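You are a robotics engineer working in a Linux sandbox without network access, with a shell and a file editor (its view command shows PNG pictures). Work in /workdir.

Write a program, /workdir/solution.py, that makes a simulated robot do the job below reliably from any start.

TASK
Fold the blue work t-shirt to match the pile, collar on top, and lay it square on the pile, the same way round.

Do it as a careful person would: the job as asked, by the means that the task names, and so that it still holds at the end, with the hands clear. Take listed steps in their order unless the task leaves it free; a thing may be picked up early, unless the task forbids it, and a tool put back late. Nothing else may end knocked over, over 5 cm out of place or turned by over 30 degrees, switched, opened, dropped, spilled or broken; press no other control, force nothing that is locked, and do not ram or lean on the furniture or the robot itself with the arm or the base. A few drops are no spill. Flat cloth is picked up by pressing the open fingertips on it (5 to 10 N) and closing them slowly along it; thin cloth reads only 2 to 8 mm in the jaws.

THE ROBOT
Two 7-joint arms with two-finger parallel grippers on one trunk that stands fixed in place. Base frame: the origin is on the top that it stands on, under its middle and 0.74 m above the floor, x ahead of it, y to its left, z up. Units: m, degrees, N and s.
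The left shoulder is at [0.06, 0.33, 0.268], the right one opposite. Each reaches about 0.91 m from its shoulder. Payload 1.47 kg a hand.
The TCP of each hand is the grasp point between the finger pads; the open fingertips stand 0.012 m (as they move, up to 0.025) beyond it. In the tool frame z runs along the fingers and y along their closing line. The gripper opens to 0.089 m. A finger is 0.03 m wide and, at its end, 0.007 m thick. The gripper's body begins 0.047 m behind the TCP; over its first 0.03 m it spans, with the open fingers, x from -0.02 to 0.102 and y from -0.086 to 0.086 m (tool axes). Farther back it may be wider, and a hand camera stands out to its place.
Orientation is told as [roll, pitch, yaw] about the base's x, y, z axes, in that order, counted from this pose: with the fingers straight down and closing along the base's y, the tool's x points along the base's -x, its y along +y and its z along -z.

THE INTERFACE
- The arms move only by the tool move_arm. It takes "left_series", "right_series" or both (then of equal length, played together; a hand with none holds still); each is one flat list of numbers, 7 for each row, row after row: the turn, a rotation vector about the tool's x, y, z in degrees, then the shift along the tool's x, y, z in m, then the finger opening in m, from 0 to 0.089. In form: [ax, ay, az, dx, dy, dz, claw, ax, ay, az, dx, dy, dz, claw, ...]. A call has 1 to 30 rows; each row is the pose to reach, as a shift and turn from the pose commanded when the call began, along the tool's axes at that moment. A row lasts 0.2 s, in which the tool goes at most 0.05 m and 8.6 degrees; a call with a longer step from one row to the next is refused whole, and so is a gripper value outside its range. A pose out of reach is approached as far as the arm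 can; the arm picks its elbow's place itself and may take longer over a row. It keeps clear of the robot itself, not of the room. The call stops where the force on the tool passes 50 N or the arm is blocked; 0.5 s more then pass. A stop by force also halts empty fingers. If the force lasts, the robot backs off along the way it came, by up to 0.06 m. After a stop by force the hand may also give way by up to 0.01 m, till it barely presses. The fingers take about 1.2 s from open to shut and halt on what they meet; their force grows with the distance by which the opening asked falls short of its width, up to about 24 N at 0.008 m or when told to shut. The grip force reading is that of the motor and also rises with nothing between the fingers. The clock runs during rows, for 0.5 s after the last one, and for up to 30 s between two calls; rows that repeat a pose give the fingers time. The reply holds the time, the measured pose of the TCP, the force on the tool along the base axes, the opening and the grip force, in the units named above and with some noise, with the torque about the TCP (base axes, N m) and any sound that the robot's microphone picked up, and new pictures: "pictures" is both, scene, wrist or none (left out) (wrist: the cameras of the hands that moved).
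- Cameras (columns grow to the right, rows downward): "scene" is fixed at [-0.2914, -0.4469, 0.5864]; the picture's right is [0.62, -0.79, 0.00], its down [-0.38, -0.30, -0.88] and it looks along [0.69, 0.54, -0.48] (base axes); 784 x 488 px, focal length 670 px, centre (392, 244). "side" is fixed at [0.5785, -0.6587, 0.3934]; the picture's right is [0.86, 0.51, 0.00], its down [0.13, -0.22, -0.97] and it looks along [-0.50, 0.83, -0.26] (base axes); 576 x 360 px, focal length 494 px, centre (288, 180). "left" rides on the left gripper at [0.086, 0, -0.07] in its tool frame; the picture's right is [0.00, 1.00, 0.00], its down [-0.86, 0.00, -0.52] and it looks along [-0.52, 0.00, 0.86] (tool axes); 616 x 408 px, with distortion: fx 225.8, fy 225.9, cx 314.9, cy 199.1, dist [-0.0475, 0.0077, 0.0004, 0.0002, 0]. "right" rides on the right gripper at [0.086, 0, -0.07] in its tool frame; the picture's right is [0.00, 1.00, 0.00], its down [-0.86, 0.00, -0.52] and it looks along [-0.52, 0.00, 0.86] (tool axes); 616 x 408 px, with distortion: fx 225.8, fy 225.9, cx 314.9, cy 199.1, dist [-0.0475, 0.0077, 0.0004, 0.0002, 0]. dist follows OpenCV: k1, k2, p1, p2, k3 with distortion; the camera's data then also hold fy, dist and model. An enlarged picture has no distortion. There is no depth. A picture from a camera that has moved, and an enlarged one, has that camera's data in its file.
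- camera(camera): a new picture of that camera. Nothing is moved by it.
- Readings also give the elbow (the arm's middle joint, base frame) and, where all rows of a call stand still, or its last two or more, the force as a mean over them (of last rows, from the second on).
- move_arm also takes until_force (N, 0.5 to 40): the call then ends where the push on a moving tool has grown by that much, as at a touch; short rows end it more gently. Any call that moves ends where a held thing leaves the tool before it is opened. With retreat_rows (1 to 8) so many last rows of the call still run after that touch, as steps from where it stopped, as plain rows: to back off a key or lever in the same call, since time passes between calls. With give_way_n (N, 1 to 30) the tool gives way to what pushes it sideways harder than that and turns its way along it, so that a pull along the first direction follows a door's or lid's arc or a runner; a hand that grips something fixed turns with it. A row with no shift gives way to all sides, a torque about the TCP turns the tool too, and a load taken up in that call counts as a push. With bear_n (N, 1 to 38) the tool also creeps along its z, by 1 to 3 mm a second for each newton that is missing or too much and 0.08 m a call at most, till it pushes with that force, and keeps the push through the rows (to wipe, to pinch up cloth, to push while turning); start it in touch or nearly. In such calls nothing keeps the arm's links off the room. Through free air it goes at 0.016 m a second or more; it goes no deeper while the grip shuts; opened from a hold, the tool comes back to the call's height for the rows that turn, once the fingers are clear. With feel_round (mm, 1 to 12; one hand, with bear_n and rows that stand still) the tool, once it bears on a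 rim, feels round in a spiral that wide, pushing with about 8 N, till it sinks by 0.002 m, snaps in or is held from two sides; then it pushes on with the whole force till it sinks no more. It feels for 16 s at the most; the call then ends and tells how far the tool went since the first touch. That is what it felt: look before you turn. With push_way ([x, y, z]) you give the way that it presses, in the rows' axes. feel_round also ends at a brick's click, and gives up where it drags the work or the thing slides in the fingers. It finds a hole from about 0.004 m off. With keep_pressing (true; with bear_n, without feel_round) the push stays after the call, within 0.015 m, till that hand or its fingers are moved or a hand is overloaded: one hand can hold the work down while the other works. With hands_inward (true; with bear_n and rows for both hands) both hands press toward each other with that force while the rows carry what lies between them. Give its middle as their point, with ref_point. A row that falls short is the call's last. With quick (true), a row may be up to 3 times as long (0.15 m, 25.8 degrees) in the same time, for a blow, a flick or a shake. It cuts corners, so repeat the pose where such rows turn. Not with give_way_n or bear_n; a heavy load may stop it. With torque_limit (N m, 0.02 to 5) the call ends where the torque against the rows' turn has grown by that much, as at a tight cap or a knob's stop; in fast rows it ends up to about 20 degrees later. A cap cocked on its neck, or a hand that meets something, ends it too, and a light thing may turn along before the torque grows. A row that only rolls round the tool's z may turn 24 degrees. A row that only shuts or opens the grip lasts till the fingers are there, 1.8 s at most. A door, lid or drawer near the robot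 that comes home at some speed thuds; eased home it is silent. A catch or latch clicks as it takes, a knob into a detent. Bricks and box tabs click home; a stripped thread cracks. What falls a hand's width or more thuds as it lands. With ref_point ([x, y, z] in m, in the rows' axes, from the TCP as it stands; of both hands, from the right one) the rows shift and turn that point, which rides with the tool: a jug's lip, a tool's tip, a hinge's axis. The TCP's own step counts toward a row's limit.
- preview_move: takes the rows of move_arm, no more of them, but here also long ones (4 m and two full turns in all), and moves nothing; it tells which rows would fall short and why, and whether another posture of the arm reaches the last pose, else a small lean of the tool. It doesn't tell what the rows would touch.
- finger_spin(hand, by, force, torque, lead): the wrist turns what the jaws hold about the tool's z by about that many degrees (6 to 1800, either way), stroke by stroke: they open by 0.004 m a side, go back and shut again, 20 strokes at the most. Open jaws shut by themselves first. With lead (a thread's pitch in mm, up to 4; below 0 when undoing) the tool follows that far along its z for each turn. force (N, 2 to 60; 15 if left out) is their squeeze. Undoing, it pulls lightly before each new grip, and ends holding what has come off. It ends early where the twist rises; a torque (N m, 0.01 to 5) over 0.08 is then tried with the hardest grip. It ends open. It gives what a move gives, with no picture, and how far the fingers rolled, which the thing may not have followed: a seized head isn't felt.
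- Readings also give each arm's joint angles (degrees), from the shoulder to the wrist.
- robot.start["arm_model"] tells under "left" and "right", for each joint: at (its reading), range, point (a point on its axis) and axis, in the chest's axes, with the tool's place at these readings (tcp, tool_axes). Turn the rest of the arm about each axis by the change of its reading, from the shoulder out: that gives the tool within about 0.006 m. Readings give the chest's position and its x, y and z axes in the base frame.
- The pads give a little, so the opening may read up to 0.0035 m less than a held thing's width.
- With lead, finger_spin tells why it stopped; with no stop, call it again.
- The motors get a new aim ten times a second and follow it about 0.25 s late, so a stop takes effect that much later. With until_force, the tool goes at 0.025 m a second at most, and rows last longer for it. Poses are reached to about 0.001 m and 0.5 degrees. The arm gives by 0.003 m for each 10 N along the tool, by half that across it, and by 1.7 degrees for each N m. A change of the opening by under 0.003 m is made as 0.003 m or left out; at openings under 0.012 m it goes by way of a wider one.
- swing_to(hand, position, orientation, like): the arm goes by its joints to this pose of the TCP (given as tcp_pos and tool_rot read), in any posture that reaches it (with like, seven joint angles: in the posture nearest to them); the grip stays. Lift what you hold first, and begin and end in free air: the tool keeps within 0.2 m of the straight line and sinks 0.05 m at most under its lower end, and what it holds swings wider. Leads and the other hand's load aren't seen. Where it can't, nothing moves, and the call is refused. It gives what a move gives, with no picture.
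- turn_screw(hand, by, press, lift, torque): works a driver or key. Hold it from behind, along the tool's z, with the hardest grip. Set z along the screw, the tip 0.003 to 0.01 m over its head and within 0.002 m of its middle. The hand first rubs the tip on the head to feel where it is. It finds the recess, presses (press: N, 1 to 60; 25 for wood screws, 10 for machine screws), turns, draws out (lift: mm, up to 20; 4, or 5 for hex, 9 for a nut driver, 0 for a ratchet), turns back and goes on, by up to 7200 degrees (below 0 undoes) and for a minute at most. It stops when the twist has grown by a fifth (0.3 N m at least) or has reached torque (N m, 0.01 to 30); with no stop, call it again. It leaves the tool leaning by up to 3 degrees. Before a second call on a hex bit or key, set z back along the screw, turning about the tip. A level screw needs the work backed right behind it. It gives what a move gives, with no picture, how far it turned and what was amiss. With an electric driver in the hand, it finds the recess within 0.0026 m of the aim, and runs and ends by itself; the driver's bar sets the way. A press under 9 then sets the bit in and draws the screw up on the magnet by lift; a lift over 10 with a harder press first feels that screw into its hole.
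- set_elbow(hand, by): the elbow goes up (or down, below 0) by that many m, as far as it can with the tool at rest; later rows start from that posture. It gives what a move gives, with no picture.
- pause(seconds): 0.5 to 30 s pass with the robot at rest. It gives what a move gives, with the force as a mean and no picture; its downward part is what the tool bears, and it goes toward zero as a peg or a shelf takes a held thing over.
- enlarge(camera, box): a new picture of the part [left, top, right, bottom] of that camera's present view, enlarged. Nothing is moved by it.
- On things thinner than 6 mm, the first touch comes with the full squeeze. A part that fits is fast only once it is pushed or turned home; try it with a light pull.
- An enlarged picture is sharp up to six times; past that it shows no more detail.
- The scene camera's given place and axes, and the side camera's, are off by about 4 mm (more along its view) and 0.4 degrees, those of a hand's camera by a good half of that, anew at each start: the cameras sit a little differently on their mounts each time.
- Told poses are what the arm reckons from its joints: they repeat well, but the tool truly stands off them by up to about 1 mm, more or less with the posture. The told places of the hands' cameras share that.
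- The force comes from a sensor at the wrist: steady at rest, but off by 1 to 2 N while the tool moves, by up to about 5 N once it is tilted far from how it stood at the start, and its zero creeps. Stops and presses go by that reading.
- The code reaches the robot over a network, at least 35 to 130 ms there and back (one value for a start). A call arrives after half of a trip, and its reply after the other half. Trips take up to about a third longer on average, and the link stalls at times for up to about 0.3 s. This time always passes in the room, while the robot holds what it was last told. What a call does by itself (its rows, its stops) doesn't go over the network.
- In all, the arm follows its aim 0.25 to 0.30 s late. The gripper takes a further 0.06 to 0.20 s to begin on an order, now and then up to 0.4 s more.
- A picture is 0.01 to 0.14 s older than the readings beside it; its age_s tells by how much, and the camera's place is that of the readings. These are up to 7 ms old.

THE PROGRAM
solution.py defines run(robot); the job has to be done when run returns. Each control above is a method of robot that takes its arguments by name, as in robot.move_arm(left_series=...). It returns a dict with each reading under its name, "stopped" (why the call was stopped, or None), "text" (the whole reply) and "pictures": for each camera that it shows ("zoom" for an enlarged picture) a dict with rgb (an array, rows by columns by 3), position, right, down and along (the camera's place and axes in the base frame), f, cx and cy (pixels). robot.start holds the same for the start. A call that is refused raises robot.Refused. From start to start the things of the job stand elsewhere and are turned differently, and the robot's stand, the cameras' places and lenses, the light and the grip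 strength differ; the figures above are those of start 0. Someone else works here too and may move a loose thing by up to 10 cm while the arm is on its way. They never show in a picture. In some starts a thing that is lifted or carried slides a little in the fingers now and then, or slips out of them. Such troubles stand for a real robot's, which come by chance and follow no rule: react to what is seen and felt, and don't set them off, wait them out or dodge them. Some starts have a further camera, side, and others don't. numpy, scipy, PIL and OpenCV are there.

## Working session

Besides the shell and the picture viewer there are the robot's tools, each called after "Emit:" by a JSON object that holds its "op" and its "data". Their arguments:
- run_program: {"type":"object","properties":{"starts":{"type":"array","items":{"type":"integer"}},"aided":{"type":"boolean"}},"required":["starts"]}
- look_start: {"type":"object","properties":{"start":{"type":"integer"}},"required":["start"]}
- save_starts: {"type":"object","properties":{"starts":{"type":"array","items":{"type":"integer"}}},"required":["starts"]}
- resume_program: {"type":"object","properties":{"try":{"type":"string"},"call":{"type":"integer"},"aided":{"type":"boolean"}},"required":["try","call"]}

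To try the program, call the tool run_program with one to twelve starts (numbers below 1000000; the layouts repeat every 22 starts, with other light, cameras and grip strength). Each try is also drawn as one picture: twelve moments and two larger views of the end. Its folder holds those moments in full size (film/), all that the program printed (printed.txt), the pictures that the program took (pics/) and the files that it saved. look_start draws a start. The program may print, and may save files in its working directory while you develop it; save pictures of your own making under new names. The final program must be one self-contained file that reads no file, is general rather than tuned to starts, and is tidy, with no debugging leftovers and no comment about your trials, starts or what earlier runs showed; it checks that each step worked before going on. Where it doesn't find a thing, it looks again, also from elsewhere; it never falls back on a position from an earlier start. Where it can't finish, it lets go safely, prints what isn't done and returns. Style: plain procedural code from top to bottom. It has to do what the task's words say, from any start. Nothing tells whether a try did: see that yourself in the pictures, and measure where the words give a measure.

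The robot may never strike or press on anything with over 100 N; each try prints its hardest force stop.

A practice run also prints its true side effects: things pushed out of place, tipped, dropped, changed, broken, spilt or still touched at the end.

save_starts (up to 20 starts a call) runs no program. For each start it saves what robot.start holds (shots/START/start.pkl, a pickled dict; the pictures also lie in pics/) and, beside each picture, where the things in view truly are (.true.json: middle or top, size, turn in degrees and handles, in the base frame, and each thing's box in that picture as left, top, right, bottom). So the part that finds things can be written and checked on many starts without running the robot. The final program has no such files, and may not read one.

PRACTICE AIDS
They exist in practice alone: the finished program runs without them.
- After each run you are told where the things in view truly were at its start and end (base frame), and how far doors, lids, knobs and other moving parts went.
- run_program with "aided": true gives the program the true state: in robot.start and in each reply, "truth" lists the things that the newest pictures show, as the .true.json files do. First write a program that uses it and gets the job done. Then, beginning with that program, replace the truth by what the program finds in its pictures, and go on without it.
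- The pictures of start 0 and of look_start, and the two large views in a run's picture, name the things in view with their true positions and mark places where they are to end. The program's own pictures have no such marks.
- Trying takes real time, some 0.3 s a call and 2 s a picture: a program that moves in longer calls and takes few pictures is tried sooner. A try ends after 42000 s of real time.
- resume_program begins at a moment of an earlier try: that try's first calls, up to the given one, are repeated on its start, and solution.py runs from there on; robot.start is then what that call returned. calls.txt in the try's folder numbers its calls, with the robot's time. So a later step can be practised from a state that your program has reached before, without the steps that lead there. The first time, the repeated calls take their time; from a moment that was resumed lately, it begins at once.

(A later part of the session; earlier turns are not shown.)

View /workdir/view/a.jpg

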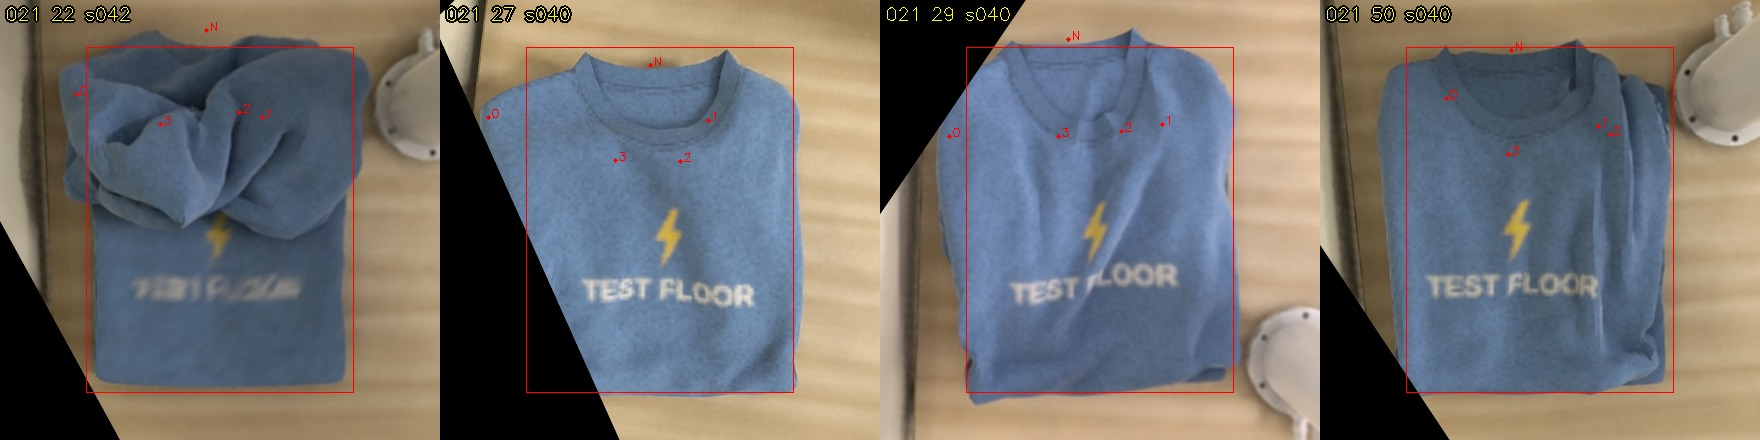

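View /workdir/view/b.jpg

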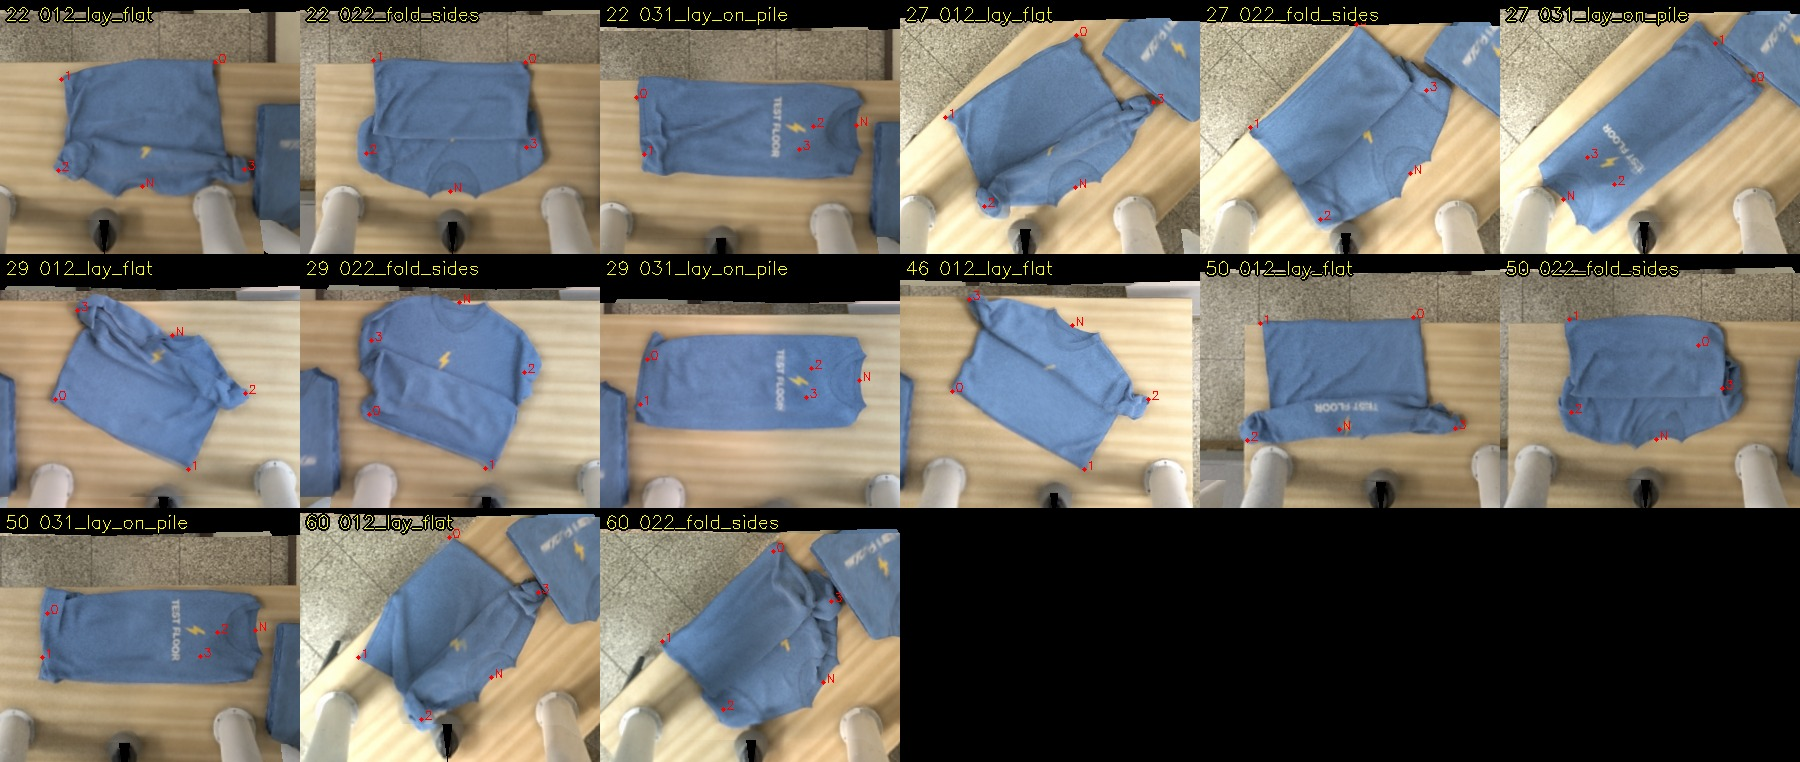

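```bash
cd /workdir && grep -n '!!\|shortfall' runs/021_start22/log.txt | cut -c1-420; echo; grep -n '!!\|shortfall' runs/021_start60/log.txt | cut -c1-300; sed -n '/== lay_on_pile/,$p' runs/021_start50/log.txt | cut -c1-170; cat tools/plantest.py tools/off.py; grep -n preview runs/021_start22/calls.txt | cut -c1-400
```

```text
12:[21 64]   !! preview_move every row is in reach 
13:[21 64]   shortfall 0.0
28:[42 117]   !! preview_move every row is in reach 
29:[42 117]   shortfall 0.0
46:[68 202]   !! preview_move every row is in reach 
47:[68 202]   shortfall 0.0
66:[97 289]   !! preview_move left hand would fall short row 3, 4, 6 (row 3: the arm would meet the other arm; short by 0.009 m and 1.0 degrees; another posture of the arm reaches the last pose)
67:[97 289]   shortfall 0.009
70:[102 305]   !! preview_move left hand would fall short row 7, 13, 14, 15, 16, 17, 18, 19 (row 7: the arm would meet the other arm; short by 0.006 m and 1.0 degrees; another posture of the arm reaches the last pose)
71:[102 305]   shortfall 0.006
77:[113 333]   !! move_arm left hand out of reach, approached as far as the arm can row 9 (row 9: the arm would meet the other arm; short by 0.019 m and 4.0 degrees)
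79:[116 334]   !! move_arm left hand out of reach, approached as far as the arm can row 1 (row 1: the arm would meet the other arm; short by 0.019 m and 1.0 degrees)
81:[120 337]   !! move_arm left hand out of reach, approached as far as the arm can row 1 (row 1: the arm would meet the other arm; short by 0.039 m and 3.0 degrees)

12:[21 65]   !! preview_move every row is in reach 
13:[21 65]   shortfall 0.0
29:[42 121]   !! preview_move every row is in reach 
30:[42 121]   shortfall 0.0
47:[68 208]   !! preview_move left hand would fall short row 14, 15 (row 14: the arm would meet the robot's body; short by 0.072 m and 11.0 degrees; another posture of the arm reaches the last pose)
48:[68 208]   shortfall 0.072
51:[72 226]   !! preview_move left hand would fall short row 14, 15 (row 14: the arm would meet the robot's body; short by 0.072 m and 13.0 degrees; another posture of the arm reaches the last pose)
52:[72 226]   shortfall 0.072
55:[77 244]   !! preview_move left hand would fall short row 14, 15 (row 14: the arm would meet the robot's body; short by 0.077 m and 12.0 degrees; another posture of the arm reaches the last pose)
56:[77 244]   shortfall 0.077
59:[82 263]   !! preview_move left hand would fall short row 14, 15 (row 14: the arm would meet the robot's body; short by 0.073 m and 11.0 degrees; another posture of the arm reaches the last pose)
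60:[82 263]   shortfall 0.073
[83 228] == lay_on_pile () wall 1504
[84 233]  at [0.38  0.24  0.524] [ 0.381 -0.241  0.525] err [0.001 0.001] dq [1. 1.] w [88.4 88.8] F [1. 1.]
[87 243]  at [0.38  0.241 0.525] [ 0.201 -0.596  0.5  ] err [0.001 0.001] dq [2. 2.] w [88.4 88.8] F [1. 1.]
[88 243]   find_print [  0.263  -0.588 174.052]
[89 250]  at [0.381 0.239 0.525] [ 0.381 -0.241  0.525] err [0.001 0.001] dq [0. 2.] w [88.4 88.8] F [1. 1.]
[93 253]   find_print [  0.357  -0.158 -90.225]
[93 253]  plans 12 17.2s [20, 25, 34, 38, 42] 0
[96 280]  at [ 0.248 -0.045  0.127] [ 0.425 -0.044  0.13 ] err [0.002 0.001] dq [ 2. 11.] w [88.4 88.8] F [1. 1.]
[97 280]   !! preview_move every row is in reach 
[97 280]   shortfall 0.0
[100 283]  at [ 0.249 -0.046  0.008] [ 0.425 -0.046  0.007] err [0.    0.001] dq [2. 8.] w [69.6 70. ] F [1. 1.]
[101 288]  pinched [ 0.25  -0.047  0.005] [ 0.426 -0.045  0.006] [7.3 7.3]
[102 290]  at [ 0.248 -0.046  0.197] [ 0.422 -0.044  0.198] err [0.003 0.003] dq [ 1. 11.] w [6.9 6.9] F [1. 2.]
[103 297]  at [-0.014 -0.485  0.413] [-0.032 -0.639  0.415] err [0.001 0.001] dq [2. 2.] w [6.3 6.9] F [1. 2.]
[104 300]  taut 0.166 -> 0.185 lean [44.  5.] w [6.3 6.9] dF [1.6 1.9]
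[107 304]  at [ 0.171 -0.494  0.271] [ 0.152 -0.67   0.27 ] err [0.003 0.001] dq [0. 0.] w [6.3 6.9] F [1. 2.]
[110 308]  at [ 0.352 -0.515  0.083] [ 0.332 -0.69   0.086] err [0.001 0.001] dq [ 1. 11.] w [6.3 6.9] F [3. 3.]
[112 311]  at [ 0.352 -0.507  0.184] [ 0.333 -0.686  0.183] err [0.    0.001] dq [ 1. 10.] w [34.3 34.7] F [1. 1.]
[112 311]    -> lay_on_pile None
[112 311] == square_up () wall 1918
[113 318]  at [0.384 0.241 0.524] [ 0.378 -0.24   0.525] err [0.004 0.002] dq [3. 1.] w [88.8 88.4] F [1. 1.]
[116 330]  at [0.38  0.24  0.525] [ 0.199 -0.596  0.499] err [0.    0.001] dq [4. 2.] w [88.8 88.4] F [1. 0.]
[117 330]   find_print [  0.255  -0.615 174.052]
[117 330]   pack off [0.005 0.009] 0.37569033115696016
[126 336]  at [0.38  0.24  0.525] [ 0.38  -0.239  0.524] err [0.001 0.001] dq [0. 1.] w [88.8 88.4] F [1. 1.]
[126 336]    -> square_up None
[126 336] END wall 1942
exec(open('/workdir/tools/off.py').read())
TR=pickle.load(open('dev/truth.pkl','rb')); start(0)
TA=dict(A=(.138,-.187,90),B=(.303,-.173,135),b=(.236,-.17,135),C=(.26,.185,90),D=(.238,.11,90))
LAY={0:('A',.188,-.59,87),6:('A',.192,-.576,84),10:('A',.142,-.569,91),1:('B',.596,-.427,127),5:('B',.547,-.457,142),9:('B',.641,-.33,134),11:('B',.582,-.392,129),12:('B',.559,-.438,128),15:('b',.558,-.352,140),16:('b',.528,-.394,124),18:('B',.578,-.427,131),19:('B',.563,-.407,139),21:('B',.54,-.445,123),
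2:('C',.234,.57,-94),7:('C',.22,.58,-90),17:('C',.26,.58,-87),3:('D',.36,-.25,96),4:('D',.36,-.254,90),8:('D',.35,-.26,99),13:('D',.36,-.25,83),14:('D',.36,-.23,87),20:('D',.35,-.24,98)}
def setup(s):
    k,x,y,a=LAY[s]; KNOWN['table']=np.array(TA[k],float); KNOWN['pile']=np.array([x,y,wrapped(a+90)],float)
    KNOWN['space']=find_space(pics('015_start%d'%dict(A=0,B=5,b=16,C=2,D=3)[k],'s00[1-4]_*'))
NAMES=sum([[h+n for n in ['tip']*3+['level']+['twist']*2+['lean']*3+['lim%d'%i for i in range(1,8)]+['reg']*2+['low%d'%i for i in range(23)]+['edge%d'%i for i in range(4,23)]+['stand%d'%i for i in range(4,23)]+['self%d'%i for i in range(11,23)]] for h in 'LR'],[])+['stretch']+['cross%d'%i for i in range(23)]
def balls_of(i,q):
    pl,tu,_,_=arm_chain(i,q); return pl[:,RIDES_ON]+np.einsum('nbij,bj->nbi',tu[:,RIDES_ON],KNOWN['arms'][i]['balls'])
def fine(run): return np.concatenate([run[:-1]+t*np.diff(run,axis=0) for t in (0,.25,.5,.75,1)])
def gap(a,ra,b,rb): return (np.linalg.norm(a[:,:,None]-b[:,None],axis=-1)-ra[:,None]-rb).min()
def room_gap(run):
    T=KNOWN['table']; p=to_frame(T,KNOWN['pile'][:2]); su=np.sign(p[0]); sv=np.sign(heading(KNOWN['pile'][2])@heading(T[2]+90))
    r=RADII; w=[];c=[]; BB=[]; st=[]
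    for i in (0,1):
        b3=balls_of(i,fine(run)[:,i]); BB.append(b3); b=to_frame(T,b3)*[su,sv]; st+=[gap(b3[:,4:],r[4:],STAND_BALLS[None,:,:3],STAND_BALLS[:,3]),gap(b3[:,11:],r[11:],b3[:,:5],r[:5])]
        w.append((.62-b[...,0]-r).min()); c.append((np.hypot(np.maximum(b[...,0]+.4,0),np.maximum(.38-b[...,1],0))-r).min())
    return round(min(w),3),round(min(c),3),'body',round(min(st),3),'arms',round(gap(BB[0],r,BB[1],r),3)
def real(run):
    out=[run[0].copy()]
    for a,b in zip(run,run[1:]):
        Q=np.repeat(out[-1][None],4,0)
        for i in (0,1):
            _,_,tp,tl=arm_chain(i,np.array([a[i],b[i]])); q=out[-1][i]; S=Slerp([0,1],Rotation.from_matrix(tl))
            for k,t in enumerate((.25,.5,.75,1)):
                T=S(t).as_matrix(); P=tp[0]+t*(tp[1]-tp[0])
                for _ in range(2):
                    pl,tu,tip,tool=[x[0] for x in arm_chain(i,q[None])]; ax=np.einsum('kij,kj->ki',tu,KNOWN['arms'][i]['axis'])
                    J=np.c_[np.cross(ax,tip-pl),ax].T; q=q+np.degrees(J.T@np.linalg.solve(J@J.T+1e-4*np.eye(6),np.r_[P-tip,Rotation.from_matrix(T@tool.T).as_rotvec()]))
                Q[k,i]=q
        out+=list(Q)
    return np.array(out)[::4]
def realinfo(run):
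    r=real(run); return 'dq %d hard %.1f'%(np.abs(r-run).max(),crowding(r,0))+' '+' '.join(x if isinstance(x,str) else '%.3f'%x for x in room_gap(r))
if 'IDLE' in os.environ: IDLE=int(os.environ['IDLE'])
def report(name,routes,verbose=False,sw=((0,0),)):
    t=time.process_time(); routes=[(p,l,(tag,l,p)) for p,l,tag in routes]; P=ranked(routes,4,sw); tag,al,price=P[0]['tag']; legs={k:P[0][k] for k in al}
    run=np.concatenate(list(legs.values())); aims=np.concatenate(list(al.values())); F=faults(run,aims,MARGIN)**2
    top=sorted([(F[:,j].sum(),NAMES[j],F[:,j].argmax()) for j in range(F.shape[1])])[::-1][:5]
    err=max(np.linalg.norm(arm_chain(i,run[:,i])[2]-aims[:,i,:3],axis=1)[aims[:,i,5]>=100].max() for i in (0,1))
    fac=wrapped(aims[2,:,3]-bearing(aims[2,0,:2]-aims[2,1,:2])).round()
    lean=[int(np.degrees(np.arcsin(arm_chain(i,run[2:3,i])[3][0,2,0]))) for i in (0,1)]
    print(' ',name,'n=%d %.1fs'%(len(routes),time.process_time()-t),[round(p['cost']) for p in P],'price %.0f'%price,str(tag),'fac',fac,'lean',lean,'err %.3f hard %.1f'%(err,crowding(run,0)),'room',*room_gap(run),' '.join('%s@%d:%.0f'%(n,k,v) for v,n,k in top if v>1))
    W=[way_up(legs[k][0]) for k in ('hover','away')]
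    print('     REAL',realinfo(run),'| out',realinfo(W[0][::-1]),'| back',realinfo(W[1]))
    if verbose:
        for w in W: G=faults(w,np.zeros((len(w),2,10)),.04)**2; print(np.c_[w[:,0],w[:,1],G.sum(1)].round().astype(int),[NAMES[j] for j in np.argsort(-G.max(0))[:4]])
    if verbose: print(np.c_[run[:,0],run[:,1],F.sum(1)].round().astype(int))
    return tag,legs
if __name__=='__main__':
  for s in map(int,sys.argv[2].split(',')):
    setup(s); print(s,LAY[s]); w=sys.argv[1]; v='v' in w
    oc=np.array(TR[s]['blue work t-shirt'][s]['own_corners'])[2:,:2]; ends=left_first(oc+(oc[::-1]-oc)*.04)
    R=sleeve_routes(ends,180 if abs(KNOWN['pile'][2])>90 else 0); f1=report('P1',R,v,[(0, 0), (30, 30), (-30, -30)])[0] if '1' in w else R[0][2]
    R=hem_routes(hands_at(f1,.02,.435),0 if heading(KNOWN['pile'][2])[0]<0 else 180)
    f2=report('P2',R,v)[0] if '2' in w else R[0][2]
    if not set(w)&set('34'): continue
    R=strip_routes([from_frame(f2,[(.05,k*.135),(.345,k*.135)]) for k in (-1,1)])
    onward = {strip: pile_plans(crease_of(strip, 0.03), [2], 1)[0]['cost'] for strip in {tuple(tag) for _, _, tag in R}}
    print('   strips',*[(np.round(k,3).tolist(),round([p for p,_,t in R if tuple(t)==k][0]),round(c)) for k,c in onward.items()])
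    f3=report('P3',[(p+onward[tuple(t)],l,t) for p,l,t in R],v)[0] if '3' in w else min(R,key=lambda r:r[0]+onward[tuple(r[2])])[2]
    if '4' in w:
        near = np.linalg.norm(KNOWN["shoulders"] - KNOWN["pile"][:2], axis=1).argmin()
        report('P4',[e for early in (0,2,3) for e in pile_routes(crease_of(f3,.03),early)],v,[(0,0),95*np.eye(2)[near]])
import sys,time,pickle,os,glob; sys.path.insert(0,'/workdir/tools')
os.environ['OPENBLAS_NUM_THREADS']='1'; os.environ['OMP_NUM_THREADS']='1'
import viz
exec(''.join(open(f).read() for f in sorted(glob.glob('/workdir/src/*.py'))))
np.set_printoptions(linewidth=200,suppress=True,precision=3)
class _R:
    class Refused(Exception): pass
def start(s=0):
    r=_R(); r.start=pickle.load(open(f'/workdir/shots/{s%22}/start.pkl','rb')); begin(r)
def pics(d,pat): return [viz.load(f) for f in sorted(glob.glob(f'/workdir/runs/{d}/{pat}.pkl'))]
def surveyed(d):
    start(int(d.split('start')[1])); P=pics(d,'s00[1-4]_survey*')
    KNOWN['table']=find_table(P)[0]; KNOWN['space']=find_space(P); KNOWN['pile']=find_pile(P)[0]; return P
21:21 63.6 s preview_move
42:42 117.0 s preview_move
68:68 201.9 s preview_move
97:97 288.7 s preview_move
102:102 304.9 s preview_move
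```

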